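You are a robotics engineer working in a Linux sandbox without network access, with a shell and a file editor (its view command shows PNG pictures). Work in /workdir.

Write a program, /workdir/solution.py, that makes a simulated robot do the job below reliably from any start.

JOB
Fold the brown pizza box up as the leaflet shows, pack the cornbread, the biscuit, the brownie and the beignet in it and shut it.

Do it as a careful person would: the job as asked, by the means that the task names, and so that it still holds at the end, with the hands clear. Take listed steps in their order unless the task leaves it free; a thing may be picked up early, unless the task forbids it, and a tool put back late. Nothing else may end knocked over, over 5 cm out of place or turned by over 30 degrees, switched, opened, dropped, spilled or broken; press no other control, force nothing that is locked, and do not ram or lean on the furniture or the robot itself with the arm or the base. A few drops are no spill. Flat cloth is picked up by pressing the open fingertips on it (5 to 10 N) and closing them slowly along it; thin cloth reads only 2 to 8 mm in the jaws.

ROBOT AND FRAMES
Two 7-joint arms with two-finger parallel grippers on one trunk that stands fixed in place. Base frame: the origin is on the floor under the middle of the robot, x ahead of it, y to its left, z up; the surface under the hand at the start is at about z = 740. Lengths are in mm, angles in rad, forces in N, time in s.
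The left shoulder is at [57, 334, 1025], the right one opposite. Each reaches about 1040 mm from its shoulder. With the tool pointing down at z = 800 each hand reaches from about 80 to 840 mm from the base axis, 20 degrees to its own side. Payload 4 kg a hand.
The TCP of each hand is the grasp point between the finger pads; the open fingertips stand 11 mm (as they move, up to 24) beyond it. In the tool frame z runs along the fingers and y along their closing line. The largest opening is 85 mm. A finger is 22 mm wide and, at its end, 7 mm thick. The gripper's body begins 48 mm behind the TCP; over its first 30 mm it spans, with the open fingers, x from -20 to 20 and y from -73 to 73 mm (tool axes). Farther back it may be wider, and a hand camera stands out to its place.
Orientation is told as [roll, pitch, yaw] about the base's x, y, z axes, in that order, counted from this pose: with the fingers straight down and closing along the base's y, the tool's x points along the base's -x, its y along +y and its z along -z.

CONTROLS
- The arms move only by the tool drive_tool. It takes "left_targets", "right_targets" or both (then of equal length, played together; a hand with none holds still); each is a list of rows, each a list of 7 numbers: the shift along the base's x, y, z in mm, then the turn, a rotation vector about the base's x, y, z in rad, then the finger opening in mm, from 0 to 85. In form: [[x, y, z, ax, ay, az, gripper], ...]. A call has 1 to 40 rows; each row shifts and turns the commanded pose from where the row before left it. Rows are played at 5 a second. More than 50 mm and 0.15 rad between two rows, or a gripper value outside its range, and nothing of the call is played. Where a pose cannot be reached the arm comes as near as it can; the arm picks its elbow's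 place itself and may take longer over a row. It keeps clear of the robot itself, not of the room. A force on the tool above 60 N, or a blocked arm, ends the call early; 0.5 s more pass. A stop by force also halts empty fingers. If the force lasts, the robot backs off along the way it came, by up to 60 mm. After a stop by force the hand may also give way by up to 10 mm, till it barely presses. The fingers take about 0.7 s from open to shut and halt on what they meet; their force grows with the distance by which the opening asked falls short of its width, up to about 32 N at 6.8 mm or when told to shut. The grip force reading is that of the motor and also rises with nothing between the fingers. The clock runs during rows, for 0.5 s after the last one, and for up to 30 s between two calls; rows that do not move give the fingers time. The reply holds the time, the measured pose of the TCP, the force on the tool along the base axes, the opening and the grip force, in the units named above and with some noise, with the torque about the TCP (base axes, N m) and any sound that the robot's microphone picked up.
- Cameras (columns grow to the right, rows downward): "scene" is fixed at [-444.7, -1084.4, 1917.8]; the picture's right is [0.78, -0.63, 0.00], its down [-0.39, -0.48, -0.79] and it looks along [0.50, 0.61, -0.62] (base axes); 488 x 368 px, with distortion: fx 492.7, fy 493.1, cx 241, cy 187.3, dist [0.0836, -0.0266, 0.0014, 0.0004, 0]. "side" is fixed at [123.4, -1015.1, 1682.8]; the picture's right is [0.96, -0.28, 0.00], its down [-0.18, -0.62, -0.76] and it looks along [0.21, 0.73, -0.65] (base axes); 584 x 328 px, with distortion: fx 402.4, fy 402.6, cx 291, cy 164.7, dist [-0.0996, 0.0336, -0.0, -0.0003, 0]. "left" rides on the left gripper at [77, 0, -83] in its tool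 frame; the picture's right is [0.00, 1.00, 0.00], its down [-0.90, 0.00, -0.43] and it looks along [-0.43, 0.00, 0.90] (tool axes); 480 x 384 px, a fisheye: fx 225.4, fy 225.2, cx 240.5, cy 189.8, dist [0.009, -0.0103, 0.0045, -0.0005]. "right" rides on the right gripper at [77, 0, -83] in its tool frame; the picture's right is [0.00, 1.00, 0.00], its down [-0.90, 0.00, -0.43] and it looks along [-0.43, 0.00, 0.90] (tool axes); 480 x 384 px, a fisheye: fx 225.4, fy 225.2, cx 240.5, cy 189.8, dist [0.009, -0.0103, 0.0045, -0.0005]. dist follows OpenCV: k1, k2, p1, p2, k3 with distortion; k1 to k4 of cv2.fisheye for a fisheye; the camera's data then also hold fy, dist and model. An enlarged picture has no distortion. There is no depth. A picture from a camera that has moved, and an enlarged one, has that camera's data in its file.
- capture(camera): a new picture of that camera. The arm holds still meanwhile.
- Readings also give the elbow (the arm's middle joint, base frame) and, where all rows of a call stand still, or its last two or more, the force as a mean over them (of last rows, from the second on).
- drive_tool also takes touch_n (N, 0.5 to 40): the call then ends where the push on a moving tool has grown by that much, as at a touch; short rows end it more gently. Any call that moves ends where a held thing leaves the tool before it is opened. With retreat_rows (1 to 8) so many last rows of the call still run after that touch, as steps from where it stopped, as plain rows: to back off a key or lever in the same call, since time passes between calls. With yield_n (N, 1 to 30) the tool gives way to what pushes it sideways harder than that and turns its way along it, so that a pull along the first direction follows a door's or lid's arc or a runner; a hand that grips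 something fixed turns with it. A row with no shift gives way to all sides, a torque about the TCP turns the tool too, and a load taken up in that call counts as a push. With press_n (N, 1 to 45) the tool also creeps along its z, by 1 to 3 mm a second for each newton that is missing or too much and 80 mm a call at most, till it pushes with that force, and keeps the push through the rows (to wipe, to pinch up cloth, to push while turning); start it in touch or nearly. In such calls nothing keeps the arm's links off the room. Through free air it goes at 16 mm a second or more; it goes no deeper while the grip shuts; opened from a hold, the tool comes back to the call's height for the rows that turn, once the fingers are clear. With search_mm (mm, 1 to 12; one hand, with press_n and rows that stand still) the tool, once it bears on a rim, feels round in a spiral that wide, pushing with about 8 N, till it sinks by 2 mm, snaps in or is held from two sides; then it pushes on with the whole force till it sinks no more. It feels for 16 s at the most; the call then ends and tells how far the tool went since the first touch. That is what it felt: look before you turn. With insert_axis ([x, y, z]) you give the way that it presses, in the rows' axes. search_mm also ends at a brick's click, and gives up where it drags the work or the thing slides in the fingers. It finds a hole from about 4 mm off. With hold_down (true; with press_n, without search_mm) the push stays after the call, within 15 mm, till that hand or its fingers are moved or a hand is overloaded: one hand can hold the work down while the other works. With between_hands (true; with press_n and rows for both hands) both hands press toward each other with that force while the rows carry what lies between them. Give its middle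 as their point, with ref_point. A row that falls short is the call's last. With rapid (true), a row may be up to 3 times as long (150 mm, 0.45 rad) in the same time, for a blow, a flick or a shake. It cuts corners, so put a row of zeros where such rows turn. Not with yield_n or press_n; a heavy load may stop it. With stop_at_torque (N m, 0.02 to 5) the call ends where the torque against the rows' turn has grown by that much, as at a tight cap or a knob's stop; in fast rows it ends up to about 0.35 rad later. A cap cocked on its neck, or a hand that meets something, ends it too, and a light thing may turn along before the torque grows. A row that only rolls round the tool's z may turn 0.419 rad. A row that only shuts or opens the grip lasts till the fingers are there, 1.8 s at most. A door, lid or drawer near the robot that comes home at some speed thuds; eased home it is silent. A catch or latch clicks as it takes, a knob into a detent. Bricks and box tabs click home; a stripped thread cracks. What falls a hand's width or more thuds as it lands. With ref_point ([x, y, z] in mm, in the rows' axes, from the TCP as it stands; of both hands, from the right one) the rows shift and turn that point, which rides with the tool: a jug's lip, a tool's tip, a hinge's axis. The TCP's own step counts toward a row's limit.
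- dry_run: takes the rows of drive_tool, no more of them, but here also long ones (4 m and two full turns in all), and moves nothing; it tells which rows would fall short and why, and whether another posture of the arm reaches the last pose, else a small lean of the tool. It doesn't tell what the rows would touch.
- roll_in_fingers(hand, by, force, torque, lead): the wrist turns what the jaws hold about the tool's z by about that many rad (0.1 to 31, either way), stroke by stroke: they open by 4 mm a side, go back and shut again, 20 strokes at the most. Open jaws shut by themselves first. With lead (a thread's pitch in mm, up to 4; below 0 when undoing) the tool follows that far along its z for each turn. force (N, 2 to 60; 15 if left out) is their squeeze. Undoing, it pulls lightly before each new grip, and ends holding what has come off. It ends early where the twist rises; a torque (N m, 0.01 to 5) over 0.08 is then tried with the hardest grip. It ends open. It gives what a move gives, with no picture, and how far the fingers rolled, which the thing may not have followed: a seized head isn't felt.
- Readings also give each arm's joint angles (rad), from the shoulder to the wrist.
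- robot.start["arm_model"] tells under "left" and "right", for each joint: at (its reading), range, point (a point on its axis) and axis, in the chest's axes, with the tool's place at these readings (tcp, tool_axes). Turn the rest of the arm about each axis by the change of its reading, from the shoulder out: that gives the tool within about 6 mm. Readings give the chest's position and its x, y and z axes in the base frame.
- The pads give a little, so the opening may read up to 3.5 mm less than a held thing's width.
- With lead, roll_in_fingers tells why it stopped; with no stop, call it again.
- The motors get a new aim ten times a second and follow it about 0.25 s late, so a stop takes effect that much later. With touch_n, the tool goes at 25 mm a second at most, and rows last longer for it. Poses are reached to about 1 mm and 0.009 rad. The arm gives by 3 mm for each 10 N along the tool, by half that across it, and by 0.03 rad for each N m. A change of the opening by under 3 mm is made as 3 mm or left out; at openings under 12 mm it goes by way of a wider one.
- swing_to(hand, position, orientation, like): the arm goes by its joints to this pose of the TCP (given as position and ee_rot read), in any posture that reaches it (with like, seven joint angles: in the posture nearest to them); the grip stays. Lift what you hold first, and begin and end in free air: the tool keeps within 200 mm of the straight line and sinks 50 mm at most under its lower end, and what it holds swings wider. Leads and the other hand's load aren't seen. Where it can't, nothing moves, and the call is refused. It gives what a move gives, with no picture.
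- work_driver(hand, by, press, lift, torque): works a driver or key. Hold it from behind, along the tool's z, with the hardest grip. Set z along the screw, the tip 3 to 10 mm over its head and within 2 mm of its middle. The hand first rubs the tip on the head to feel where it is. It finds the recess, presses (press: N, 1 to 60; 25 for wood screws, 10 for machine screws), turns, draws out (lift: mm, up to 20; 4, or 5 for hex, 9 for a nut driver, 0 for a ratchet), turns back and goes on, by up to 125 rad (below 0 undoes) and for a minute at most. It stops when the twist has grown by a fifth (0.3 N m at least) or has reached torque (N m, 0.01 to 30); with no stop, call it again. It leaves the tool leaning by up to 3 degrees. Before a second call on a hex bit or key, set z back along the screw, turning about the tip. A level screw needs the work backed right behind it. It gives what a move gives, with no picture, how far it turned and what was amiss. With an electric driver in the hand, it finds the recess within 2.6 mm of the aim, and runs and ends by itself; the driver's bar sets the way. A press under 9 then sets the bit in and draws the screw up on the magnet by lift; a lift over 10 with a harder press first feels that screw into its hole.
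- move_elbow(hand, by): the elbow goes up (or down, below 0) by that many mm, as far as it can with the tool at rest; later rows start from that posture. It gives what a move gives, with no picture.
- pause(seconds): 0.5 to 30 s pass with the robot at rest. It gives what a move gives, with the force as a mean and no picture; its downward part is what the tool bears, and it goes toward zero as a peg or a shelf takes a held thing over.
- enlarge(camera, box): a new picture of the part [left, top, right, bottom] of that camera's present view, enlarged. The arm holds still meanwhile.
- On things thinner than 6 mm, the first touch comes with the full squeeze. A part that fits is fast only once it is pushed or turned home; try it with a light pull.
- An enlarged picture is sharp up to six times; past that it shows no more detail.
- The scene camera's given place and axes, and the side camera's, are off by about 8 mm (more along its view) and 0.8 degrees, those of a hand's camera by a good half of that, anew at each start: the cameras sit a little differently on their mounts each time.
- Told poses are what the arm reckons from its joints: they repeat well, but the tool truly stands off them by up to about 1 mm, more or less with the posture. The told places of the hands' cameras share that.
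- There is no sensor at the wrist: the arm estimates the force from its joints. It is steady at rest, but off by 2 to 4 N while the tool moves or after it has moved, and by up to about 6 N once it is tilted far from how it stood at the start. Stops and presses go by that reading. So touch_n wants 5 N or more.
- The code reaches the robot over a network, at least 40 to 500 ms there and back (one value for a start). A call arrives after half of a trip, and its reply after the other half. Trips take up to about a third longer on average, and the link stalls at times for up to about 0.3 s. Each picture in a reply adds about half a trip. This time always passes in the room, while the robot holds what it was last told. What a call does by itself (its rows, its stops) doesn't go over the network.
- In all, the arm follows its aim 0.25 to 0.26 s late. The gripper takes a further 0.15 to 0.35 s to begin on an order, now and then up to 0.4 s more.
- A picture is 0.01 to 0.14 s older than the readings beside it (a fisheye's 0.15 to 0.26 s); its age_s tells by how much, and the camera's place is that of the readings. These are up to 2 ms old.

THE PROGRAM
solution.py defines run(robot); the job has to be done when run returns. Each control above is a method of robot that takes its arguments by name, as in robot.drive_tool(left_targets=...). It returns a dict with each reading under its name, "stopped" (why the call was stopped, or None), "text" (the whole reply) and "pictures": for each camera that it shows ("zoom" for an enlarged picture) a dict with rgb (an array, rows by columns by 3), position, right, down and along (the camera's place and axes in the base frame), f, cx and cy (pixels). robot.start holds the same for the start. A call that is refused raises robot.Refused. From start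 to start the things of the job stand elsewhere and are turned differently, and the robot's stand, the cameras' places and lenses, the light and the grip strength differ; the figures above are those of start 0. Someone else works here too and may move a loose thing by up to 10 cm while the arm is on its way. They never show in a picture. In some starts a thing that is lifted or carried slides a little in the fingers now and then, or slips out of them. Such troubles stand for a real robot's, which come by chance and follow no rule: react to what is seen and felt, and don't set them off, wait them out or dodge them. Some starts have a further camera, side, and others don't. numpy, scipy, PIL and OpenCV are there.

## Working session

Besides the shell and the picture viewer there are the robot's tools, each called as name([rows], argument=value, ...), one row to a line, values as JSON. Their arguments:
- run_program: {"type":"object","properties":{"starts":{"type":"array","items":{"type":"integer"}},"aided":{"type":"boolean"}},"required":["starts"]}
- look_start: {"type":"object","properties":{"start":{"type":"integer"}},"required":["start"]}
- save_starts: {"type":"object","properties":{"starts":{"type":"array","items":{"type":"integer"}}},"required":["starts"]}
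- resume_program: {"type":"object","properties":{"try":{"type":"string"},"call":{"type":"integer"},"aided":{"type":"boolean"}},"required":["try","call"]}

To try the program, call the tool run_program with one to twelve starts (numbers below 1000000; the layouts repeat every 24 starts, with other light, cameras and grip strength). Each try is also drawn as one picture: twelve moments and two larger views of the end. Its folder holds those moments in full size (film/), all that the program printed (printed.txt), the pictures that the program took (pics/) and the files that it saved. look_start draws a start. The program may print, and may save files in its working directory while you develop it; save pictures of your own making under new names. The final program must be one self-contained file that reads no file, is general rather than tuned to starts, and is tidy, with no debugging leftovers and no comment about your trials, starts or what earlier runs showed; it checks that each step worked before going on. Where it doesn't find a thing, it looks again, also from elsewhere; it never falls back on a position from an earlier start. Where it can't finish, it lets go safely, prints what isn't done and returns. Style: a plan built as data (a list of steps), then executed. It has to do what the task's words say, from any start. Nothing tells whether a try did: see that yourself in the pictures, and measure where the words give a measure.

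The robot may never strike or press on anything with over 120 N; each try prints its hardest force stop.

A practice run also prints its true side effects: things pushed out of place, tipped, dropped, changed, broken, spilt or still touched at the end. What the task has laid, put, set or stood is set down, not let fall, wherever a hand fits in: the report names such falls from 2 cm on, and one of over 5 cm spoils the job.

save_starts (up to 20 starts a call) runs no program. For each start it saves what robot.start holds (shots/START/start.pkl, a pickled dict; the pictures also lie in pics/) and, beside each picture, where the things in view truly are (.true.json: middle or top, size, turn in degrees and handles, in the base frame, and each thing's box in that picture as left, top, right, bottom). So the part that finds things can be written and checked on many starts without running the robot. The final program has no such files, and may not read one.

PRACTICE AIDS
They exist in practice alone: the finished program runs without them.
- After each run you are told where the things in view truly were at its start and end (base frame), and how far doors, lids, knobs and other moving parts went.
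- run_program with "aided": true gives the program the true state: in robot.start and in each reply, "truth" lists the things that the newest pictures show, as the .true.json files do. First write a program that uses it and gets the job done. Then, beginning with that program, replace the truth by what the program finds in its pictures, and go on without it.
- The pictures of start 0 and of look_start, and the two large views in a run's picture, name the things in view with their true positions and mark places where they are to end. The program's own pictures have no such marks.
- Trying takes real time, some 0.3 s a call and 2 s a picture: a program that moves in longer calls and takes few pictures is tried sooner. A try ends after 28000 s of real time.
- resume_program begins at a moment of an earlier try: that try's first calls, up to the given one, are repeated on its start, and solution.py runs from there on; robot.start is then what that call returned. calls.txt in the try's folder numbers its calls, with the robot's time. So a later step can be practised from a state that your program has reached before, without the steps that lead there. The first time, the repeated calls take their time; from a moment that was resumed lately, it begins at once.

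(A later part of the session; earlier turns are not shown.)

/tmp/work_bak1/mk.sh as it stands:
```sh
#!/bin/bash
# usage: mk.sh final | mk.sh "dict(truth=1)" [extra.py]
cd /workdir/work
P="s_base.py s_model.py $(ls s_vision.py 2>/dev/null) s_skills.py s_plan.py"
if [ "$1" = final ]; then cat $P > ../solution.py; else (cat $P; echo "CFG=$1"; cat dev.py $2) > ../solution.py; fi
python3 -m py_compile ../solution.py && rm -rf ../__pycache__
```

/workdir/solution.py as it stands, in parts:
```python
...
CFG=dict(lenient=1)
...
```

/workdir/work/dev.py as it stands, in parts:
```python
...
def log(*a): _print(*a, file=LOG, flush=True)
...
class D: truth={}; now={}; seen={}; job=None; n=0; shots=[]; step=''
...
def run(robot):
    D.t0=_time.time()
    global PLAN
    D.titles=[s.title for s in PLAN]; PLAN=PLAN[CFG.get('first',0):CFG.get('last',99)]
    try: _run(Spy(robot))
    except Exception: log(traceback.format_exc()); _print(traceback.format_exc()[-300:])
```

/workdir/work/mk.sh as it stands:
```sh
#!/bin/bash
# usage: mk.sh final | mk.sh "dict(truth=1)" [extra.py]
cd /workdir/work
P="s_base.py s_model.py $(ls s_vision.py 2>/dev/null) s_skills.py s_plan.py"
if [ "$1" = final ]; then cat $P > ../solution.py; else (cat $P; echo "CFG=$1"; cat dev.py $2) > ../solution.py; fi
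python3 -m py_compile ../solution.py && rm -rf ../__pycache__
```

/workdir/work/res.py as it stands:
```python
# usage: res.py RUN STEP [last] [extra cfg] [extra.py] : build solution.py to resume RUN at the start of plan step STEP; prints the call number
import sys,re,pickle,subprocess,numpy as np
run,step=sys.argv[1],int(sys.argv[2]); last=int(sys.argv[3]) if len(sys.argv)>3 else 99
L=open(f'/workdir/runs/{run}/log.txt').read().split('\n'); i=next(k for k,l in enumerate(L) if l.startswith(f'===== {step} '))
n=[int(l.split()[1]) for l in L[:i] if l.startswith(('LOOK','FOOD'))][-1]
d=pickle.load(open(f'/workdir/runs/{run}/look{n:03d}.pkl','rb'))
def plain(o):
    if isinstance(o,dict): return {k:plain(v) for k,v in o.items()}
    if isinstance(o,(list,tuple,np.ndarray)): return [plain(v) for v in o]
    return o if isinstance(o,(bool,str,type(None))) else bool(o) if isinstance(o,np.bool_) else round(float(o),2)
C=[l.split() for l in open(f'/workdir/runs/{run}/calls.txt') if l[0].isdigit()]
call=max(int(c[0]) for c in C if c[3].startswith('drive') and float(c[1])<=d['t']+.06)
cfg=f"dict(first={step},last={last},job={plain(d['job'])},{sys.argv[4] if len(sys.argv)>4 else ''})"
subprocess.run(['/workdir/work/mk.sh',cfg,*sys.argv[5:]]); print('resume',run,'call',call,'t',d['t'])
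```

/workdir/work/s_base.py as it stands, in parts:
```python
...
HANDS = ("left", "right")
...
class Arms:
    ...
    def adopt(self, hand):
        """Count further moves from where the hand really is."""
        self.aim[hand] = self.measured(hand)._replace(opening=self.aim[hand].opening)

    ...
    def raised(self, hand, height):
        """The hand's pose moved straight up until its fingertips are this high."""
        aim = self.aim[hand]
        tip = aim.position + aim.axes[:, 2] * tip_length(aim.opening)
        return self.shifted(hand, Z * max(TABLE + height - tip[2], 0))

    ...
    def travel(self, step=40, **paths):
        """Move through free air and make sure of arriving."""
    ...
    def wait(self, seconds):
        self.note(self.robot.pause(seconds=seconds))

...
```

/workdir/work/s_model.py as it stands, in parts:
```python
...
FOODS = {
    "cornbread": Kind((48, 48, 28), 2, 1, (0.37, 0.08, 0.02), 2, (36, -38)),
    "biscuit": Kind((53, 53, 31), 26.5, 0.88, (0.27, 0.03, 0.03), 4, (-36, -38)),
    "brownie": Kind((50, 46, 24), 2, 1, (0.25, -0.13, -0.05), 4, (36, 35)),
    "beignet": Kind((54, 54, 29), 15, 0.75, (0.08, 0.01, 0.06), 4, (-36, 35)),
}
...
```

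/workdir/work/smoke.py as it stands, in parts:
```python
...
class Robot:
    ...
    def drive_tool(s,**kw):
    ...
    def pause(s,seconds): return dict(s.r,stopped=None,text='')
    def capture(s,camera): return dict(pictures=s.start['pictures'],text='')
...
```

```bash
cd /workdir/runs; grep -n "w[0-9]*/" 029_start33/log.txt | grep -v "let_go\|tra " | awk '{printf "%s%s ", gensub(/.* (w[0-9\/]*).*/,"\\1",1), ($0~/stopped/?"!":"")}'; echo; grep -v "^ t\|^LOOK\|^FOOD" 029_start33/log.txt | cut -c1-400 | head -60; for r in 030_start* 035_start*; do echo $r $(awk '/^=====/{s=$5} /set grasp/{printf "%s%s:%s ", substr(s,1,4), ($0~/stopped/?"*":""), gensub(/.* l\[[^ ]* F[^ ]* (w[0-9\/]*).*/,"\\1",1)}' $r/log.txt); done
```

```text
w48/0 w48/1 w50/0! w46/2 w47/0! w47/1! w44/4 w53/0! w43/5 w53/0 w52/0 w52/0 w51/1 w50/0! w50/2 w50/3 w50/5 w49/8 w46/0 w46/1 w45/1 w43/1 w43/1 w42/2 w42/2 w41/1! w40/1 w54/0 w53/0 w53/0 w52/0 w52/2 w52/0! w59/2! w50/5 w50/6 
===== 10 pack the cornbread t487.8 real 0
GRIP Grip(heading=np.float64(271.4333075621874), lean=0, width=48)
GRIP Grip(heading=np.float64(271.93641449066877), lean=0, width=48)
XX cornbread 48 0.0 [0.  0.1 0.1 0. ] [48.4 48.4 48.4 48.4] {'centre': [400.0, 189.0, 764.0], 'size': [48.0, 48.0, 28.0], 'yaw': -88.0, 'tilt': 0, 'foot_top_z': [750.0, 778.0]}
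XX cornbread 48 0.75 [0.9 1.1 0.7 0.7] [47.6 47.6 47.6 47.6] 
XX stop stopped in row 4 (left hand): the held thing left the tool; the commanded pose is now the measured one
XX cornbread 48 1.5 [0.1 0.9 1.  0.4] [50.4 46.8 46.8 46.8] 
XX cornbread 48 2.25 [2.4 2.3 1.8 1.6] [46.4 46.4 46.4 46.4] 
XX stop stopped in row 4 (left hand): the held thing left the tool; the commanded pose is now the measured one
XX cornbread 48 3.0 [0.  2.7 3.3 2.7] [47.2 45.2 45.2 45.2] 
XX stop stopped in row 4 (left hand): the held thing left the tool; the commanded pose is now the measured one
XX cornbread 48 3.75 [0.7 2.  2.5 2. ] [46.8 44.9 44.9 44.9] 
XX cornbread 48 4.5 [4.5 4.9 4.6 5.1] [43.9 43.9 43.9 43.9] 
XX stop stopped in row 4 (left hand): the held thing left the tool; the commanded pose is now the measured one
XX cornbread 48 5.25 [0.1 0.2 2.3 2.2] [52.8 46.  43.6 43.6] 
XX cornbread 48 6.0 [5.  5.6 5.  4.9] [43.2 43.2 43.2 43.2] {'centre': [400.0, 189.0, 764.0], 'size': [48.0, 48.0, 28.0], 'yaw': -89.0, 'tilt': 0, 'foot_top_z': [750.0, 778.0]}
  -> True {'FR': 90, 'WT': 90, 'IW': 90, 'BW': 41, 'flap': 27, 'NW': 90, 'nwg': 88, 'nbe': 83, 'nfe': 90, 'FW': 90, 'fwg': 90, 'fbe': 84, 'ffe': 90}
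===== 11 pack the biscuit t559.7 real 100
GRIP Grip(heading=np.float64(245.91849024665717), lean=0, width=53)
GRIP Grip(heading=np.float64(251.86997844022494), lean=0, width=53)
XX biscuit 53 0.0 [0.1 0.1 0.  0. ] [53.2 53.2 53.2 53.2] {'centre': [394.0, 104.0, 765.0], 'size': [53.0, 53.0, 31.0], 'yaw': -93.0, 'tilt': 0, 'foot_top_z': [750.0, 781.0]}
XX biscuit 53 0.75 [0.1 0.1 0.1 0.1] [52. 52. 52. 52.] 
XX biscuit 53 1.5 [0.  0.  0.2 0. ] [52. 52. 52. 52.] 
XX biscuit 53 2.25 [0.9 0.9 0.2 0.7] [51.2 51.2 51.2 51.2] 
XX stop stopped in row 4 (left hand): the held thing left the tool; the commanded pose is now the measured one
XX biscuit 53 3.0 [0.  0.5 0.9 0.2] [50.1 50.1 50.1 50.1] 
XX biscuit 53 3.75 [2.  2.  1.8 2.2] [49.7 49.7 49.7 49.7] 
XX biscuit 53 4.5 [3.  2.3 3.1 3. ] [49.7 49.7 49.7 49.7] 
XX biscuit 53 5.25 [4.6 5.  5.  5.2] [49.7 49.7 49.7 49.7] 
XX biscuit 53 6.0 [7.8 7.9 7.5 7.7] [49.1 49.1 49.1 49.1] {'centre': [395.0, 104.0, 765.0], 'size': [53.0, 53.0, 31.0], 'yaw': -92.0, 'tilt': 0, 'foot_top_z': [750.0, 781.0]}
  -> True {'FR': 90, 'WT': 90, 'IW': 90, 'BW': 41, 'flap': 27, 'NW': 90, 'nwg': 88, 'nbe': 83, 'nfe': 90, 'FW': 90, 'fwg': 90, 'fbe': 84, 'ffe': 90}
===== 12 pack the brownie t629.7 real 180
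GRIP Grip(heading=np.float64(264.0517799926363), lean=0, width=46)
GRIP Grip(heading=np.float64(265.55373570711106), lean=0, width=46)
XX brownie 46 0.0 [0.1 0.1 0.1 0. ] [46.4 46.4 46.4 46.4] {'centre': [484.0, 185.0, 762.0], 'size': [50.0, 46.0, 24.0], 'yaw': -95.0, 'tilt': 0, 'foot_top_z': [750.0, 774.0]}
XX brownie 46 0.75 [0.7 0.1 0.6 0.3] [45.6 45.6 45.6 45.6] 
XX brownie 46 1.5 [1.  0.9 1.3 0.9] [45.2 45.2 45.2 45.2] 
XX brownie 46 2.25 [1.  1.3 1.2 2. ] [42.8 43.2 43.2 43.2] 
XX brownie 46 3.0 [1.3 1.5 1.  0.8] [43.2 43.6 43.6 43.6] 
XX brownie 46 3.75 [1.9 2.5 2.2 1.9] [41.6 41.6 41.6 41.6] 
XX brownie 46 4.5 [1.9 2.2 2.  2.1] [42. 42. 42. 42.] 
XX stop stopped in row 4 (left hand): the held thing left the tool; the commanded pose is now the measured one
XX brownie 46 5.25 [0.9 0.9 0.6 1.4] [41.2 40.8 40.8 40.8] 
XX brownie 46 6.0 [1.1 1.5 0.7 1.3] [40.4 40.4 40.4 40.4] {'centre': [484.0, 184.0, 762.0], 'size': [50.0, 46.0, 24.0], 'yaw': -95.0, 'tilt': 0, 'foot_top_z': [750.0, 774.0]}
  -> True {'FR': 90, 'WT': 90, 'IW': 90, 'BW': 41, 'flap': 27, 'NW': 90, 'nwg': 88, 'nbe': 83, 'nfe': 90, 'FW': 90, 'fwg': 90, 'fbe': 84, 'ffe': 90}
===== 13 pack the beignet t700.0 real 292
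GRIP Grip(heading=np.float64(274.2610431353989), lean=0, width=54)
GRIP Grip(heading=np.float64(273.8018115930211), lean=0, width=54)
XX beignet 54 0.0 [0. 0. 0. 0.] [54. 54. 54. 54.] {'centre': [479.0, 99.0, 764.0], 'size': [54.0, 54.0, 29.0], 'yaw': -86.0, 'tilt': 0, 'foot_top_z': [750.0, 779.0]}
XX beignet 54 0.75 [0.  0.  0.1 0.1] [52.8 52.8 52.8 52.8] 
XX beignet 54 1.5 [0.1 0.1 0.  0.2] [52.8 52.8 52.8 52.8] 
XX beignet 54 2.25 [0.4 0.1 0.1 0. ] [52. 52. 52. 52.] 
XX beignet 54 3.0 [1.6 1.4 0.8 1.1] [51.6 51.6 51.6 51.6] 
XX stop stopped in row 4 (left hand): the held thing left the tool; the commanded pose is now the measured one
XX beignet 54 3.75 [0.1 0.  0.  0.1] [52. 52. 52. 52.] 
XX stop stopped in row 4 (left hand): the held thing left the tool; the commanded pose is now the measured one
XX beignet 54 4.5 [1.8 3.1 2.7 2.4] [58.8 50.4 50.4 50.4] 
XX beignet 54 5.25 [4.9 5.2 4.8 5.2] [50.1 50.1 50.1 50.1] 
XX beignet 54 6.0 [6.  6.4 6.  5.8] [49.7 49.7 49.7 49.7] {'centre': [479.0, 100.0, 765.0], 'size': [54.0, 54.0, 29.0], 'yaw': -86.0, 'tilt': 0, 'foot_top_z': [750.0, 779.0]}
  -> True {'FR': 90, 'WT': 90, 'IW': 90, 'BW': 41, 'flap': 27, 'NW': 90, 'nwg': 88, 'nbe': 83, 'nfe': 90, 'FW': 90, 'fwg': 90, 'fbe': 84, 'ffe': 90}
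030_start48 corn:w47/3 bisc:w51/2 brow*:w42/0 beig:w51/4
030_start49
030_start50 corn*:w49/0 corn:w46/2 bisc*:w50/0 bisc:w49/1 brow:w42/1 beig:w51/2 beig:w51/4
030_start51 corn:w47/3 bisc:w51/1 brow:w41/2 beig*:w51/3
030_start52 corn*:w56/0 bisc:w51/2 bisc:w52/3 brow:w42/1 brow:w42/2 beig:w52/2 beig:w51/3
030_start53
030_start54 corn:w47/2 bisc:w51/3 brow:w43/1 beig*:w60/1
030_start55 corn*:w47/3 bisc:w51/3 brow*:w43/1 beig*:w51/2
035_start1022 corn*:w50/0 corn:w46/1 bisc:w51/2 brow:w42/1 beig*:w60/0
035_start49
035_start53 corn*:w47/2 bisc:w51/3 brow*:w47/2 beig:w52/7
035_start58 corn:w47/2 bisc:w51/4 brow:w43/1 beig:w52/5
035_start59 corn:w47/2 bisc:w51/2 brow:w43/2 beig:w52/4
035_start60
035_start61 corn:w50/3 corn:w47/2 bisc:w52/2 brow:w42/2 beig:w52/5
035_start63 corn*:w48/2 bisc:w52/3 brow:w45/5 brow:w42/2 beig:w52/5
```

```bash
cd /workdir/work; cat > xg.py <<'E'

def grasp(arms, opening):
    name=D.step.split()[-1]; w=opening+FOODS[name].squeeze; r=arms.robot; out=[]
    def row(o): return [0,0,0,0,0,0,float(o)]
    for s in CFG['sq'][name[:4]]:
        r.drive_tool(left_targets=[row(w+12)]*3)
        ways=[w-s+3.2*k for k in (2,1,0)] if CFG['ramp'] else [w-s]
        st=''
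        for o in ways:
            q=r.drive_tool(left_targets=[row(o)]*2); st+='!' if q['stopped'] else '.'
        first=(q['left_gripper_width'],q['left_grasp_force'])
        Q=[r.pause(seconds=.5) for _ in range(4)]
        log('XX',name,s,st,first,[x['left_grasp_force'] for x in Q],Q[-1]['left_gripper_width'])
    arms.reply=Q[-1]; arms.aim['left']=arms.aim['left']._replace(opening=w-s); arms.adopt('left')
    return w-s
E
python3 res.py 037_start73 10 14 "ramp=1,sq=dict(corn=(.5,1.25,2,1.25,.5,1.5),bisc=(2,2.75,3.5,2.75,2,3),brow=(1,2,3,2,1,2),beig=(2,2.75,3.5,2.75,2,3))" xg.py
```

```text
resume 037_start73 call 449 t 891.0
```

resume_program(try="037_start73", call=449, aided=true)

```text
start 73: the program ran to its end; ended at 1383 s after 350 calls; force stops 0; side effects: none; picture: runs/038_start73/film.png
truly, at the start (base frame, mm): brown pizza box middle [494.0, -295.0, 741.0], turned 151.0 degrees; cornbread middle [327.0, 97.0, 764.0], turned -77.0 degrees; brown pizza box inside top [493.0, -296.0, 743.0], turned 151.0 degrees; biscuit middle [340.0, 13.0, 765.0], turned -81.0 degrees; brownie middle [411.0, 110.0, 762.0], turned -84.0 degrees; beignet middle [424.0, 26.0, 764.0], turned -74.0 degrees; box leaflet middle [591.0, 148.0, 873.0], turned -91.0 degrees; blue serving board middle [376.0, 61.0, 745.0], turned -81.0 degrees; brown pizza box back wall middle [436.0, -399.0, 741.0], turned to -0.0 degrees (shut 90.0, open 0.0); brown pizza box right side middle [394.0, -239.0, 741.0], turned to -0.0 degrees (shut 90.0, open 0.0); brown pizza box right back ear middle [337.0, -342.0, 741.0], turned to 0.0 degrees (shut 90.0, open 0.0); brown pizza box left side middle [593.0, -350.0, 741.0], turned to -0.0 degrees (shut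 90.0, open 0.0); brown pizza box left back ear middle [536.0, -453.0, 741.0], turned to 0.0 degrees (shut 90.0, open 0.0); brown pizza box front wall middle [551.0, -190.0, 741.0], turned to -0.0 degrees (shut 90.0, open 0.0); brown pizza box right front ear middle [451.0, -136.0, 741.0], turned to -0.0 degrees (shut 90.0, open 0.0); brown pizza box lid middle [381.0, -499.0, 741.0], turned to 0.0 degrees (shut 90.0, open 0.0)
truly, at the end (base frame, mm): brown pizza box middle [426.0, -182.0, 741.0], turned 180.0 degrees; cornbread middle [462.0, -220.0, 757.0], turned -90.0 degrees; brown pizza box inside top [426.0, -184.0, 743.0], turned 180.0 degrees; biscuit middle [338.0, 15.0, 765.0], turned -80.0 degrees; brownie middle [411.0, 110.0, 762.0], turned -84.0 degrees; beignet middle [424.0, 26.0, 764.0], turned -74.0 degrees; brown pizza box lid flap middle [424.0, -449.0, 908.0], turned to 53.9 degrees (shut 90.0, open 0.0); brown pizza box wall top middle [426.0, -94.0, 797.0], turned to 85.1 degrees (shut 90.0, open 0.0); brown pizza box inner wall middle [426.0, -98.0, 770.0], turned to 94.1 degrees (shut 90.0, open 0.0); brown pizza box front wall middle [426.0, -90.0, 769.0], turned to 89.5 degrees (shut 90.0, open 0.0); brown pizza box left front ear middle [484.0, -94.0, 770.0], turned to 89.6 degrees (shut 90.0, open 0.0); brown pizza box right front ear middle [369.0, -94.0, 770.0], turned to 89.7 degrees (shut 90.0, open 0.0); brown pizza box left side middle [513.0, -183.0, 769.0], turned to 88.9 degrees (shut 90.0, open 0.0); brown pizza box right side middle [339.0, -182.0, 769.0], turned to 88.9 degrees (shut 90.0, open 0.0); brown pizza box left back ear middle [483.0, -274.0, 770.0], turned to 84.3 degrees (shut 90.0, open 0.0); brown pizza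 box right back ear middle [367.0, -273.0, 770.0], turned to 84.3 degrees (shut 90.0, open 0.0)
truly, parts that move: brown pizza box back wall turns from 90 (shut) to 0 (open) degrees: -0 at the start, -1 to 84 on the way, 34.9 at the end; brown pizza box right side turns from 90 (shut) to 0 (open) degrees: -0 at the start, -0 to 142.5 on the way, 88.9 at the end; brown pizza box right back ear turns from 90 (shut) to 0 (open) degrees: 0 at the start, -17.2 to 137.2 on the way, 84.3 at the end; brown pizza box left side turns from 90 (shut) to 0 (open) degrees: -0 at the start, -0 to 144 on the way, 88.9 at the end; brown pizza box left back ear turns from 90 (shut) to 0 (open) degrees: 0 at the start, -21.2 to 138.3 on the way, 84.3 at the end; brown pizza box front wall turns from 90 (shut) to 0 (open) degrees: -0 at the start, -0.1 to 94.2 on the way, 89.5 at the end; brown pizza box right front ear turns from 90 (shut) to 0 (open) degrees: -0 at the start, -17.2 to 138.1 on the way, 89.7 at the end; brown pizza box lid turns from 90 (shut) to 0 (open) degrees: 0 at the start, -0.2 to 10.9 on the way, 5.6 at the end
Not done: pack the biscuit; pack the brownie; pack the beignet
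```

```bash
cd /workdir/runs; grep -h "^XX\|PRINT\|Error" $(ls -d 03[89]* | tail -1)/log.txt
```

```text
XX cornbread 0.5 ... (48.0, 0.9) [1.1, 0.7, 0.7, 0.9] 48.0
XX cornbread 1.25 ... (47.2, 1.5) [1.4, 1.2, 1.3, 1.4] 47.2
XX cornbread 2 ... (46.4, 5.3) [5.1, 4.5, 4.8, 5.4] 46.4
XX cornbread 1.25 ... (47.6, 1.1) [0.9, 1.3, 1.1, 1.4] 47.6
XX cornbread 0.5 ... (47.6, 1.2) [0.8, 0.9, 1.3, 0.6] 47.6
XX cornbread 1.5 ... (47.2, 1.7) [1.7, 2.3, 1.6, 2.5] 47.2
XX biscuit 2 ... (51.6, 1.6) [1.9, 2.2, 2.2, 1.8] 51.6
XX biscuit 2.75 ... (48.8, 27.9) [0.2, 1.0, 0.1, 0.2] 50.0
XX biscuit 3.5 ... (50.0, 0.3) [0.3, 0.2, 0.4, 0.2] 50.0
XX biscuit 2.75 ... (50.0, 0.1) [0.2, 0.4, 0.2, 0.2] 50.0
XX biscuit 2 ... (51.2, 0.0) [0.0, 0.1, 0.1, 0.0] 51.2
XX biscuit 3 ... (50.0, 0.0) [0.5, 0.3, 0.7, 0.1] 50.0
XX biscuit 2 ... (50.8, 0.1) [0.0, 0.0, 0.0, 0.0] 50.8
XX biscuit 2.75 ... (50.4, 0.2) [0.5, 0.3, 0.4, 0.4] 50.0
XX biscuit 3.5 ... (50.4, 0.2) [0.1, 0.1, 0.2, 0.8] 50.4
XX biscuit 2.75 ... (50.4, 0.2) [0.5, 0.1, 0.0, 0.1] 50.4
XX biscuit 2 ... (51.2, 0.1) [0.1, 0.0, 0.2, 0.0] 51.2
XX biscuit 3 ... (50.4, 0.3) [0.4, 0.3, 0.2, 0.3] 50.4
XX biscuit 2 ... (50.8, 0.0) [0.1, 0.0, 0.1, 0.2] 50.8
XX biscuit 2.75 ... (50.8, 0.0) [0.1, 0.0, 0.0, 0.0] 50.8
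XX biscuit 3.5 ... (50.0, 0.9) [0.4, 0.5, 0.8, 0.3] 50.0
XX biscuit 2.75 ... (50.4, 0.5) [0.3, 0.9, 0.4, 0.1] 50.4
XX biscuit 2 ... (51.2, 0.1) [0.1, 0.0, 0.1, 0.0] 51.2
XX biscuit 3 ... (50.4, 0.1) [0.1, 0.1, 0.1, 0.4] 50.4
XX biscuit 2 ... (51.6, 0.1) [0.0, 0.0, 0.0, 0.0] 51.6
XX biscuit 2.75 ... (50.4, 0.3) [0.3, 0.3, 0.1, 0.2] 50.4
XX biscuit 3.5 ... (50.4, 2.6) [2.2, 2.3, 2.4, 1.8] 50.4
XX biscuit 2.75 ... (50.4, 1.1) [1.4, 1.2, 1.0, 1.1] 50.4
XX biscuit 2 ... (51.2, 0.0) [0.1, 0.1, 0.1, 0.0] 51.2
XX biscuit 3 ... (50.4, 1.2) [0.5, 0.1, 1.1, 1.2] 50.4
PRINT Not done: pack the biscuit; pack the brownie; pack the beignet
```

```bash
cd /workdir/runs; for r in 030_start51 030_start54 030_start55 035_start1022 030_start52 030_start50 035_start53; do echo $r $(grep -A3 "set grasp.*stopped" $r/log.txt | awk '{printf "%s%s ", gensub(/.* l\[[^ ]* F[^ ]* (w[0-9\/]*).*/,"\\1",1), ($0~/stopped/?"!":"")}'); done
cd ../work; cat > xg.py <<'E'

def grasp(arms, opening):
    name=D.step.split()[-1]; w=opening+FOODS[name].squeeze; r=arms.robot.r
    def row(o,dz=0): return [0,0,dz,0,0,0,float(o)]
    for i,s in enumerate(CFG['sq']):
        r.drive_tool(left_targets=[row(w+12)]*3)
        t0=r.pause(seconds=.5)['time']
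        Q=[r.drive_tool(left_targets=[row(w-s,.3*(-1)**i)])]
        while Q[-1]['time']<t0+2.4: Q.append(r.capture(camera='scene'))
        log('XX',s,'!' if Q[0]['stopped'] else '',*[f"{q['time']-t0:.1f}:{q['left_gripper_width']}/{q['left_grasp_force']:.0f}" for q in Q])
    raise SystemExit
E
python3 res.py 037_start73 10 14 "sq=(-6,-6,-6,2,2,2,3,3,3,3,3,3,4,4,4,4)" xg.py; sed -i 's/first=10/first=13/' ../solution.py; sed -i 's/    except Exception: log(traceback/    except SystemExit: pass\n    except Exception: log(traceback/' ../solution.py dev.py; grep -c SystemExit ../solution.py
```

```text
030_start51 w51/3! w51/3 w51/2 w51/3
030_start54 w60/1! w51/2 w51/2 w51/2
030_start55 w47/3! w48/0 w47/3 w47/4 -- w43/1! w42/1 w42/1 w42/2 -- w51/2! w51/2 w51/2 w51/1
035_start1022 w50/0! w46/0 w46/0 w46/0 -- w60/0! w51/2 w51/2 w51/2
030_start52 w56/0! w45/19 w47/2 w47/2
030_start50 w49/0! w46/0 w46/0 w46/1 -- w50/0! w50/0 w50/0 w50/0
035_start53 w47/2! w47/2 w47/2 w47/2 -- w47/2! w47/2 w47/1 w47/1
resume 037_start73 call 449 t 891.0
2
```

resume_program(try="037_start73", call=449)

```text
start 73: the program ran to its end; ended at 909 s after 13 calls; force stops 0; side effects: none; picture: runs/039_start73/film.png
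truly, at the start (base frame, mm): brown pizza box middle [494.0, -295.0, 741.0], turned 151.0 degrees; cornbread middle [327.0, 97.0, 764.0], turned -77.0 degrees; brown pizza box inside top [493.0, -296.0, 743.0], turned 151.0 degrees; biscuit middle [340.0, 13.0, 765.0], turned -81.0 degrees; brownie middle [411.0, 110.0, 762.0], turned -84.0 degrees; beignet middle [424.0, 26.0, 764.0], turned -74.0 degrees; box leaflet middle [591.0, 148.0, 873.0], turned -91.0 degrees; blue serving board middle [376.0, 61.0, 745.0], turned -81.0 degrees; brown pizza box back wall middle [436.0, -399.0, 741.0], turned to -0.0 degrees (shut 90.0, open 0.0); brown pizza box right side middle [394.0, -239.0, 741.0], turned to -0.0 degrees (shut 90.0, open 0.0); brown pizza box right back ear middle [337.0, -342.0, 741.0], turned to 0.0 degrees (shut 90.0, open 0.0); brown pizza box left side middle [593.0, -350.0, 741.0], turned to -0.0 degrees (shut 90.0, open 0.0); brown pizza box left back ear middle [536.0, -453.0, 741.0], turned to 0.0 degrees (shut 90.0, open 0.0); brown pizza box front wall middle [551.0, -190.0, 741.0], turned to -0.0 degrees (shut 90.0, open 0.0); brown pizza box right front ear middle [451.0, -136.0, 741.0], turned to -0.0 degrees (shut 90.0, open 0.0); brown pizza box lid middle [381.0, -499.0, 741.0], turned to 0.0 degrees (shut 90.0, open 0.0)
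truly, at the end (base frame, mm): brown pizza box middle [426.0, -182.0, 741.0], turned 180.0 degrees; cornbread middle [327.0, 97.0, 764.0], turned -77.0 degrees; brown pizza box inside top [426.0, -184.0, 743.0], turned 180.0 degrees; biscuit middle [340.0, 13.0, 765.0], turned -81.0 degrees; brownie middle [411.0, 110.0, 762.0], turned -84.0 degrees; beignet middle [424.0, 26.0, 764.0], turned -74.0 degrees; blue serving board middle [376.0, 61.0, 745.0], turned -81.0 degrees; brown pizza box front wall middle [426.0, -90.0, 769.0], turned to 89.5 degrees (shut 90.0, open 0.0); brown pizza box wall top middle [426.0, -94.0, 797.0], turned to 85.1 degrees (shut 90.0, open 0.0); brown pizza box inner wall middle [426.0, -98.0, 770.0], turned to 94.1 degrees (shut 90.0, open 0.0); brown pizza box left front ear middle [484.0, -94.0, 770.0], turned to 89.6 degrees (shut 90.0, open 0.0); brown pizza box lid flap middle [424.0, -449.0, 908.0], turned to 53.9 degrees (shut 90.0, open 0.0); box leaflet middle [591.0, 148.0, 873.0], turned -91.0 degrees; brown pizza box right side middle [339.0, -182.0, 769.0], turned to 88.9 degrees (shut 90.0, open 0.0); brown pizza box left side middle [513.0, -183.0, 769.0], turned to 88.9 degrees (shut 90.0, open 0.0); brown pizza box lid middle [424.0, -385.0, 829.0], turned to 5.6 degrees (shut 90.0, open 0.0)
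truly, parts that move: brown pizza box back wall turns from 90 (shut) to 0 (open) degrees: -0 at the start, -0 to 34.9 on the way, 34.9 at the end; brown pizza box right side turns from 90 (shut) to 0 (open) degrees: -0 at the start, -0 to 88.9 on the way, 88.9 at the end; brown pizza box right back ear turns from 90 (shut) to 0 (open) degrees: 0 at the start, 0 to 84.3 on the way, 84.3 at the end; brown pizza box left side turns from 90 (shut) to 0 (open) degrees: -0 at the start, -0 to 88.9 on the way, 88.9 at the end; brown pizza box left back ear turns from 90 (shut) to 0 (open) degrees: 0 at the start, 0 to 84.3 on the way, 84.3 at the end; brown pizza box front wall turns from 90 (shut) to 0 (open) degrees: -0 at the start, -0 to 89.5 on the way, 89.5 at the end; brown pizza box right front ear turns from 90 (shut) to 0 (open) degrees: -0 at the start, -0 to -0 on the way, -0 at the end; brown pizza box lid turns from 90 (shut) to 0 (open) degrees: 0 at the start, 0 to 5.6 on the way, 5.6 at the end
~~~~~~~~~~^^^^^^^^^^^^^^^^^^^^^^^^^^^^^^^^^^^^^^^
  File "solution.py", line 1100, in pack
    opening = grasp(arms, grip.width - food.kind.squeeze)
  File "solution.py", line 1389, in grasp
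    while Q[-1]['time']<t0+2.4: Q.append(r.capture(camera='scene'))
          ~~~~~^^^^^^^^
KeyError: 'time'
```

```bash
cd /workdir/runs; grep -h "^XX\|PRINT\|Error" $(ls -d 0[34]* | tail -1)/log.txt | cut -c1-150
```

```text
KeyError: 'time'
```

```bash
cd /workdir/work; cat > xg.py <<'E'

def grasp(arms, opening):
    name=D.step.split()[-1]; w=opening+FOODS[name].squeeze; r=arms.robot.r
    def row(o,dz=0): return [0,0,dz,0,0,0,float(o)]
    for s in CFG['sq'][name[:4]]:
      o=[]
      for i,n in enumerate((1,2,3,4,1,2,3,8)):
        r.drive_tool(left_targets=[row(w+12)]*3); r.pause(seconds=.5)
        Q=[r.drive_tool(left_targets=[row(w-s,.2*(-1)**k) for k in range(n)]),r.pause(seconds=.5),r.pause(seconds=1)]
        o.append(f"n{n}"+('!' if Q[0]['stopped'] else ' ')+'>'.join(f"{q['left_gripper_width']}/{q['left_grasp_force']:.0f}" for q in Q))
      log('XX',name[:4],w-s,*o)
    r.drive_tool(left_targets=[row(w+12)]*3); arms.wait(.5); arms.adopt('left'); arms.travel(left=arms.raised('left',130))
    raise Done
class Done(Exception): pass
_c2=carry_out
def carry_out(job,step,refused):
    try: _c2(job,step,refused)
    except Done: pass
    return True
E
python3 res.py 037_start73 10 14 "sq=dict(corn=(-5,1,2),bisc=(2,4),brow=(2,),beig=(2,3,4))" xg.py
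```

```text
resume 037_start73 call 449 t 891.0
```

resume_program(try="037_start73", call=449)

```text
start 73: the program ran to its end; ended at 1513 s after 408 calls; force stops 0; side effects: none; picture: runs/040_start73/film.png
truly, at the start (base frame, mm): brown pizza box middle [494.0, -295.0, 741.0], turned 151.0 degrees; cornbread middle [327.0, 97.0, 764.0], turned -77.0 degrees; brown pizza box inside top [493.0, -296.0, 743.0], turned 151.0 degrees; biscuit middle [340.0, 13.0, 765.0], turned -81.0 degrees; brownie middle [411.0, 110.0, 762.0], turned -84.0 degrees; beignet middle [424.0, 26.0, 764.0], turned -74.0 degrees; box leaflet middle [591.0, 148.0, 873.0], turned -91.0 degrees; blue serving board middle [376.0, 61.0, 745.0], turned -81.0 degrees; brown pizza box back wall middle [436.0, -399.0, 741.0], turned to -0.0 degrees (shut 90.0, open 0.0); brown pizza box right side middle [394.0, -239.0, 741.0], turned to -0.0 degrees (shut 90.0, open 0.0); brown pizza box right back ear middle [337.0, -342.0, 741.0], turned to 0.0 degrees (shut 90.0, open 0.0); brown pizza box left side middle [593.0, -350.0, 741.0], turned to -0.0 degrees (shut 90.0, open 0.0); brown pizza box left back ear middle [536.0, -453.0, 741.0], turned to 0.0 degrees (shut 90.0, open 0.0); brown pizza box front wall middle [551.0, -190.0, 741.0], turned to -0.0 degrees (shut 90.0, open 0.0); brown pizza box right front ear middle [451.0, -136.0, 741.0], turned to -0.0 degrees (shut 90.0, open 0.0); brown pizza box lid middle [381.0, -499.0, 741.0], turned to 0.0 degrees (shut 90.0, open 0.0)
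truly, at the end (base frame, mm): brown pizza box middle [426.0, -182.0, 741.0], turned 180.0 degrees; cornbread middle [326.0, 96.0, 764.0], turned -77.0 degrees; brown pizza box inside top [426.0, -184.0, 743.0], turned 180.0 degrees; biscuit middle [340.0, 13.0, 765.0], turned -82.0 degrees; brownie middle [409.0, 109.0, 762.0], turned -83.0 degrees; beignet middle [424.0, 26.0, 764.0], turned -74.0 degrees; brown pizza box lid flap middle [424.0, -449.0, 908.0], turned to 53.9 degrees (shut 90.0, open 0.0); brown pizza box wall top middle [426.0, -94.0, 797.0], turned to 85.1 degrees (shut 90.0, open 0.0); blue serving board middle [376.0, 61.0, 745.0], turned -81.0 degrees; brown pizza box front wall middle [426.0, -90.0, 769.0], turned to 89.5 degrees (shut 90.0, open 0.0); brown pizza box inner wall middle [426.0, -98.0, 770.0], turned to 94.1 degrees (shut 90.0, open 0.0); brown pizza box left front ear middle [484.0, -94.0, 770.0], turned to 89.6 degrees (shut 90.0, open 0.0); box leaflet middle [591.0, 148.0, 873.0], turned -91.0 degrees; brown pizza box lid middle [424.0, -385.0, 829.0], turned to 5.6 degrees (shut 90.0, open 0.0); brown pizza box left lid wing middle [507.0, -374.0, 848.0], turned to 87.3 degrees (shut 90.0, open 0.0); brown pizza box right lid wing middle [342.0, -373.0, 848.0], turned to 89.1 degrees (shut 90.0, open 0.0)
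truly, parts that move: brown pizza box back wall turns from 90 (shut) to 0 (open) degrees: -0 at the start, -0 to 34.9 on the way, 34.9 at the end; brown pizza box right side turns from 90 (shut) to 0 (open) degrees: -0 at the start, -0 to 88.9 on the way, 88.9 at the end; brown pizza box right back ear turns from 90 (shut) to 0 (open) degrees: 0 at the start, 0 to 84.3 on the way, 84.3 at the end; brown pizza box left side turns from 90 (shut) to 0 (open) degrees: -0 at the start, -0 to 88.9 on the way, 88.9 at the end; brown pizza box left back ear turns from 90 (shut) to 0 (open) degrees: 0 at the start, 0 to 84.3 on the way, 84.3 at the end; brown pizza box front wall turns from 90 (shut) to 0 (open) degrees: -0 at the start, -0 to 89.5 on the way, 89.5 at the end; brown pizza box right front ear turns from 90 (shut) to 0 (open) degrees: -0 at the start, -0 to -0 on the way, -0 at the end; brown pizza box lid turns from 90 (shut) to 0 (open) degrees: 0 at the start, 0 to 5.6 on the way, 5.6 at the end
The box is folded, packed and shut.
```

```bash
cd /workdir/runs; grep -h "^XX\|PRINT\|Error" $(ls -d 0[34]* | tail -1)/log.txt | cut -c1-260
```

```text
XX corn 53 n1 52.8/0>52.8/0>52.8/0 n2 52.8/0>52.8/0>52.8/0 n3 52.8/0>52.8/0>52.8/0 n4 52.8/0>52.8/0>52.8/0 n1 52.8/0>52.8/0>52.8/0 n2 52.8/0>52.8/0>52.8/0 n3 52.8/0>52.8/0>52.8/0 n8 52.8/0>52.8/0>52.8/0
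XX corn 47 n1 47.2/1>47.2/2>47.2/2 n2 47.6/1>47.6/1>47.6/1 n3 47.6/1>47.6/1>47.6/0 n4 48.0/0>48.0/1>48.0/0 n1 47.2/2>47.2/1>47.2/2 n2 47.6/0>47.6/1>47.6/1 n3 47.6/1>47.6/1>48.0/1 n8 47.2/2>47.2/2>47.2/1
XX corn 46 n1 46.4/6>46.4/6>46.4/6 n2 46.8/4>46.8/3>46.8/3 n3!47.2/0>47.2/0>47.2/0 n4 46.4/0>46.4/0>46.4/0 n1 46.4/0>46.4/0>46.4/0 n2 46.4/0>46.4/0>46.4/0 n3 46.4/0>46.4/0>46.4/0 n8 46.4/0>46.4/0>46.4/0
XX bisc 51 n1 51.6/2>51.6/2>51.6/2 n2 52.0/1>52.0/1>52.0/1 n3 51.6/2>51.6/3>51.6/2 n4 52.0/1>52.0/1>52.0/1 n1 51.6/3>51.6/2>51.6/2 n2 52.0/1>52.0/1>52.0/1 n3 51.6/2>51.6/2>51.6/3 n8 52.0/1>52.0/1>52.0/1
XX bisc 49 n1 51.2/8>51.2/8>51.2/8 n2 51.2/9>51.2/9>51.2/9 n3 51.2/8>51.2/8>51.2/9 n4 51.2/11>51.2/10>51.2/10 n1 51.2/9>51.2/9>51.2/9 n2 51.2/8>51.2/9>51.2/9 n3 51.2/9>51.2/8>51.2/9 n8 51.2/9>51.2/9>51.2/9
XX brow 44 n1 42.8/1>42.8/1>42.8/1 n2 44.4/1>44.4/2>44.4/1 n3!44.4/0>44.8/1>44.8/1 n4 44.0/1>44.0/1>44.0/1 n1 44.4/1>44.4/1>44.4/1 n2 44.4/1>44.4/1>44.4/1 n3 44.8/0>44.8/0>44.8/0 n8 44.0/1>44.0/1>44.0/0
XX beig 52 n1!52.4/0>52.4/0>52.4/0 n2 52.4/0>52.4/0>52.4/0 n3 52.4/0>52.4/0>52.4/0 n4 52.4/0>52.4/0>52.4/0 n1 52.4/0>52.4/0>52.4/0 n2 52.4/0>52.4/0>52.4/0 n3 52.4/0>52.4/0>52.4/0 n8 52.4/0>52.4/0>52.4/0
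XX beig 51 n1 51.2/0>51.2/0>51.2/0 n2 51.2/0>51.2/0>51.2/0 n3 51.2/0>51.2/0>51.2/0 n4 51.2/0>51.2/0>51.2/0 n1 51.2/0>51.2/0>51.2/0 n2 51.2/0>51.2/0>51.2/0 n3 51.2/0>51.2/0>51.2/0 n8 51.2/0>51.2/0>51.2/0
XX beig 50 n1 50.8/1>50.8/1>50.8/1 n2 50.4/0>50.4/0>50.4/0 n3 50.4/0>50.4/0>50.4/0 n4 50.4/0>50.4/0>50.4/0 n1 50.4/0>50.4/0>50.4/0 n2 50.4/0>50.4/0>50.4/0 n3 50.4/0>50.4/0>50.4/0 n8 50.4/0>50.4/0>50.4/0
PRINT The box is folded, packed and shut.
```

```bash
cd /workdir/work; cat > xa.py <<'E'

def run(robot):
    r=robot; from collections import Counter
    def row(o,dz=0): return [0,0,dz,0,0,0,float(o)]
    for step in (15,3.2):
      for n in (1,2,3,4,6):
        o=[]
        for i in range(20):
            sg=(-1)**i
            r.drive_tool(left_targets=[row(50+step)]*4,right_targets=[row(50+step)]*4)
            rows=[row(50,sg*4)]*n
            q=r.drive_tool(left_targets=rows,right_targets=rows)
            o+=[(round(q[h+'_gripper_width']-50,1),round(q[h+'_grasp_force'])) for h in HANDS]
        log('XX',step,n,*[f"{k[0]}/{k[1]}x{c}" for k,c in sorted(Counter(o).items())])
E
python3 res.py 037_start73 10 14 "" xa.py
```

```text
resume 037_start73 call 449 t 891.0
```

resume_program(try="037_start73", call=2)

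```text
start 73: the program ran to its end; ended at 675 s after 400 calls; force stops 0; side effects: none; picture: runs/041_start73/film.png
truly, at the start (base frame, mm): brown pizza box middle [494.0, -295.0, 741.0], turned 151.0 degrees; cornbread middle [327.0, 97.0, 764.0], turned -77.0 degrees; brown pizza box inside top [493.0, -296.0, 743.0], turned 151.0 degrees; biscuit middle [340.0, 13.0, 765.0], turned -81.0 degrees; brownie middle [411.0, 110.0, 762.0], turned -84.0 degrees; beignet middle [424.0, 26.0, 764.0], turned -74.0 degrees; box leaflet middle [591.0, 148.0, 873.0], turned -91.0 degrees; blue serving board middle [376.0, 61.0, 745.0], turned -81.0 degrees; brown pizza box back wall middle [436.0, -399.0, 741.0], turned to -0.0 degrees (shut 90.0, open 0.0); brown pizza box right side middle [394.0, -239.0, 741.0], turned to -0.0 degrees (shut 90.0, open 0.0); brown pizza box right back ear middle [337.0, -342.0, 741.0], turned to 0.0 degrees (shut 90.0, open 0.0); brown pizza box left side middle [593.0, -350.0, 741.0], turned to -0.0 degrees (shut 90.0, open 0.0); brown pizza box left back ear middle [536.0, -453.0, 741.0], turned to 0.0 degrees (shut 90.0, open 0.0); brown pizza box front wall middle [551.0, -190.0, 741.0], turned to -0.0 degrees (shut 90.0, open 0.0); brown pizza box right front ear middle [451.0, -136.0, 741.0], turned to -0.0 degrees (shut 90.0, open 0.0); brown pizza box lid middle [381.0, -499.0, 741.0], turned to 0.0 degrees (shut 90.0, open 0.0)
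truly, at the end (base frame, mm): brown pizza box middle [494.0, -295.0, 741.0], turned 151.0 degrees; cornbread middle [327.0, 97.0, 764.0], turned -77.0 degrees; brown pizza box inside top [493.0, -296.0, 743.0], turned 151.0 degrees; biscuit middle [340.0, 13.0, 765.0], turned -81.0 degrees; brownie middle [411.0, 110.0, 762.0], turned -84.0 degrees; beignet middle [424.0, 26.0, 764.0], turned -74.0 degrees; box leaflet middle [591.0, 148.0, 873.0], turned -91.0 degrees; blue serving board middle [376.0, 61.0, 745.0], turned -81.0 degrees; brown pizza box back wall middle [436.0, -399.0, 741.0], turned to -0.0 degrees (shut 90.0, open 0.0); brown pizza box right side middle [394.0, -239.0, 741.0], turned to -0.0 degrees (shut 90.0, open 0.0); brown pizza box right back ear middle [337.0, -342.0, 741.0], turned to 0.0 degrees (shut 90.0, open 0.0); brown pizza box left side middle [593.0, -350.0, 741.0], turned to -0.0 degrees (shut 90.0, open 0.0); brown pizza box left back ear middle [536.0, -453.0, 741.0], turned to 0.0 degrees (shut 90.0, open 0.0); brown pizza box front wall middle [551.0, -190.0, 741.0], turned to -0.0 degrees (shut 90.0, open 0.0); brown pizza box right front ear middle [451.0, -136.0, 741.0], turned to -0.0 degrees (shut 90.0, open 0.0); brown pizza box lid middle [381.0, -499.0, 741.0], turned to 0.0 degrees (shut 90.0, open 0.0)
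truly, parts that move: brown pizza box back wall turns from 90 (shut) to 0 (open) degrees: -0 at the start, -0 to -0 on the way, -0 at the end; brown pizza box right side turns from 90 (shut) to 0 (open) degrees: -0 at the start, -0 to -0 on the way, -0 at the end; brown pizza box right back ear turns from 90 (shut) to 0 (open) degrees: 0 at the start, 0 to 0 on the way, 0 at the end; brown pizza box left side turns from 90 (shut) to 0 (open) degrees: -0 at the start, -0 to -0 on the way, -0 at the end; brown pizza box left back ear turns from 90 (shut) to 0 (open) degrees: 0 at the start, 0 to 0 on the way, 0 at the end; brown pizza box front wall turns from 90 (shut) to 0 (open) degrees: -0 at the start, -0 to -0 on the way, -0 at the end; brown pizza box right front ear turns from 90 (shut) to 0 (open) degrees: -0 at the start, -0 to -0 on the way, -0 at the end; brown pizza box lid turns from 90 (shut) to 0 (open) degrees: 0 at the start, 0 to 0 on the way, 0 at the end
```

```bash
cd /workdir/runs; grep -h "^XX\|PRINT\|Error" $(ls -d 0[34]* | tail -1)/log.txt | cut -c1-330
```

```text
XX 15 1 0.0/0x40
XX 15 2 0.0/0x40
XX 15 3 0.0/0x18 0.4/0x22
XX 15 4 0.4/0x40
XX 15 6 -0.4/0x22 0.4/0x12 0.8/0x6
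XX 3.2 1 -0.4/0x24 0.0/0x16
XX 3.2 2 0.0/0x40
XX 3.2 3 0.0/0x40
XX 3.2 4 0.0/0x34 0.4/0x6
XX 3.2 6 0.0/0x2 0.4/0x38
```

```bash
cd /workdir/work; grep -h "set grasp.*stopped\|set pack.*stopped" ../runs/0[23]*/log.txt | grep -o "row [0-9]*" | sort | uniq -c; cat > xg.py <<'E'

def grasp(arms, opening):
    name=D.step.split()[-1]; o=opening+.7; r=arms.robot.r; out=[]
    def row(o,dz=0): return [0,0,dz,0,0,0,float(o)]
    for i in range(CFG['n']):
        r.drive_tool(left_targets=[row(o+12)]*3)
        t0=r.pause(seconds=.5)['time']
        q=r.drive_tool(left_targets=[row(o)]*14); p=r.pause(seconds=1)
        out.append(f"{p['left_gripper_width']-o:.1f}/{p['left_grasp_force']:.0f}"+(f"[!{re.search(r'row (.d*)',q['stopped']) and q['stopped'][11:17]} {q['time']-t0:.1f}s {q['left_gripper_width']-o:.1f}/{q['left_grasp_force']:.0f} o{o:.0f}]" if q['stopped'] else ''))
        if p['left_grasp_force']<.8: o-=.8
    log('XX',name[:4],'%.1f'%(q['time']-t0),*out)
    r.drive_tool(left_targets=[row(66)]*3); arms.wait(.5); arms.adopt('left'); arms.travel(left=arms.raised('left',130))
    raise Done
class Done(Exception): pass
_c2=carry_out
def carry_out(job,step,refused):
    try: _c2(job,step,refused)
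    except Done: pass
    return True
E
python3 res.py 037_start73 10 14 "n=24" xg.py
```

```text
     24 row 4
resume 037_start73 call 449 t 891.0
```

resume_program(try="037_start73", call=449)

```text
start 73: the program ran to its end; ended at 1775 s after 432 calls; force stops 0; side effects: cornbread broken; biscuit broken; beignet broken; picture: runs/042_start73/film.png
truly, at the start (base frame, mm): brown pizza box middle [494.0, -295.0, 741.0], turned 151.0 degrees; cornbread middle [327.0, 97.0, 764.0], turned -77.0 degrees; brown pizza box inside top [493.0, -296.0, 743.0], turned 151.0 degrees; biscuit middle [340.0, 13.0, 765.0], turned -81.0 degrees; brownie middle [411.0, 110.0, 762.0], turned -84.0 degrees; beignet middle [424.0, 26.0, 764.0], turned -74.0 degrees; box leaflet middle [591.0, 148.0, 873.0], turned -91.0 degrees; blue serving board middle [376.0, 61.0, 745.0], turned -81.0 degrees; brown pizza box back wall middle [436.0, -399.0, 741.0], turned to -0.0 degrees (shut 90.0, open 0.0); brown pizza box right side middle [394.0, -239.0, 741.0], turned to -0.0 degrees (shut 90.0, open 0.0); brown pizza box right back ear middle [337.0, -342.0, 741.0], turned to 0.0 degrees (shut 90.0, open 0.0); brown pizza box left side middle [593.0, -350.0, 741.0], turned to -0.0 degrees (shut 90.0, open 0.0); brown pizza box left back ear middle [536.0, -453.0, 741.0], turned to 0.0 degrees (shut 90.0, open 0.0); brown pizza box front wall middle [551.0, -190.0, 741.0], turned to -0.0 degrees (shut 90.0, open 0.0); brown pizza box right front ear middle [451.0, -136.0, 741.0], turned to -0.0 degrees (shut 90.0, open 0.0); brown pizza box lid middle [381.0, -499.0, 741.0], turned to 0.0 degrees (shut 90.0, open 0.0)
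truly, at the end (base frame, mm): brown pizza box middle [426.0, -182.0, 741.0], turned 180.0 degrees; cornbread middle [327.0, 97.0, 764.0], turned -77.0 degrees; brown pizza box inside top [426.0, -184.0, 743.0], turned 180.0 degrees; biscuit middle [339.0, 13.0, 765.0], turned -82.0 degrees; brownie middle [410.0, 109.0, 762.0], turned -84.0 degrees; beignet middle [423.0, 26.0, 764.0], turned -74.0 degrees; brown pizza box lid flap middle [424.0, -449.0, 908.0], turned to 53.9 degrees (shut 90.0, open 0.0); brown pizza box wall top middle [426.0, -94.0, 797.0], turned to 85.1 degrees (shut 90.0, open 0.0); blue serving board middle [376.0, 61.0, 745.0], turned -81.0 degrees; brown pizza box front wall middle [426.0, -90.0, 769.0], turned to 89.5 degrees (shut 90.0, open 0.0); brown pizza box inner wall middle [426.0, -98.0, 770.0], turned to 94.1 degrees (shut 90.0, open 0.0); brown pizza box left front ear middle [484.0, -94.0, 770.0], turned to 89.6 degrees (shut 90.0, open 0.0); box leaflet middle [591.0, 148.0, 873.0], turned -91.0 degrees; brown pizza box lid middle [424.0, -385.0, 829.0], turned to 5.6 degrees (shut 90.0, open 0.0); brown pizza box left lid wing middle [507.0, -374.0, 848.0], turned to 87.3 degrees (shut 90.0, open 0.0); brown pizza box right lid wing middle [342.0, -373.0, 848.0], turned to 89.1 degrees (shut 90.0, open 0.0)
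truly, parts that move: brown pizza box back wall turns from 90 (shut) to 0 (open) degrees: -0 at the start, -0 to 34.9 on the way, 34.9 at the end; brown pizza box right side turns from 90 (shut) to 0 (open) degrees: -0 at the start, -0 to 88.9 on the way, 88.9 at the end; brown pizza box right back ear turns from 90 (shut) to 0 (open) degrees: 0 at the start, 0 to 84.3 on the way, 84.3 at the end; brown pizza box left side turns from 90 (shut) to 0 (open) degrees: -0 at the start, -0 to 88.9 on the way, 88.9 at the end; brown pizza box left back ear turns from 90 (shut) to 0 (open) degrees: 0 at the start, 0 to 84.3 on the way, 84.3 at the end; brown pizza box front wall turns from 90 (shut) to 0 (open) degrees: -0 at the start, -0 to 89.5 on the way, 89.5 at the end; brown pizza box right front ear turns from 90 (shut) to 0 (open) degrees: -0 at the start, -0 to -0 on the way, -0 at the end; brown pizza box lid turns from 90 (shut) to 0 (open) degrees: 0 at the start, 0 to 5.6 on the way, 5.6 at the end
The box is folded, packed and shut.
```

```bash
cd /workdir/runs; grep -h "^XX\|Error" $(ls -d 0[34]* | tail -1)/log.txt | cut -c1-600
```

```text
XX corn 3.9 0.5/2 0.9/2 0.5/2 0.9/1 0.5/2 0.9/1 0.9/1 0.5/2 0.9/1 0.5/2 0.9/1 0.5/2 0.5/1 0.9/1 0.5/0[!row 5  2.1s 0.5/0 o46] 0.1/0 0.5/1 0.5/1 0.5/1 0.9/1 0.5/2 0.9/2 0.5/2 0.9/2
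XX bisc 3.9 0.7/0[!row 9  2.9s 3.5/0 o50] 0.7/1 0.7/2 0.7/2 0.7/1 0.7/2 0.7/1 0.7/3 0.7/2 0.7/0 0.3/0[!row 8  2.4s 5.1/2 o48] 1.1/3 1.1/3 1.1/1 1.1/3 0.7/3 1.1/1 0.7/3 0.7/4 1.1/1 0.7/2 0.7/4 1.1/2 1.1/2
XX brow 4.0 0.1/1 -1.1/2 0.1/2 -0.3/2 -0.7/2 -0.7/2 -0.3/1 -0.7/2 -0.7/2 -0.7/2 0.5/1 -0.7/2 -1.1/2 0.5/1 -0.7/2 -0.7/2 -0.7/2 -0.7/2 -0.7/2 -0.7/2 -1.1/2 0.5/1 -1.1/2 0.1/2
XX beig 3.7 1.3/6 1.3/5 1.7/5 1.3/7 1.3/5 1.7/4 0.5/0[!row 6  2.3s 0.5/0 o51] 0.5/0 0.9/2 -0.3/5 0.9/1 0.5/2 0.9/1 0.9/1 0.5/2 0.9/1 0.5/5 0.1/0[!row 5  2.1s 2.9/0 o48] 0.5/2 0.5/1 0.9/0 0.5/1[!row 5  2.1s 0.5/1 o47] 0.9/1[!row 6  1.9s 2.9/0 o46] 0.9/0
```

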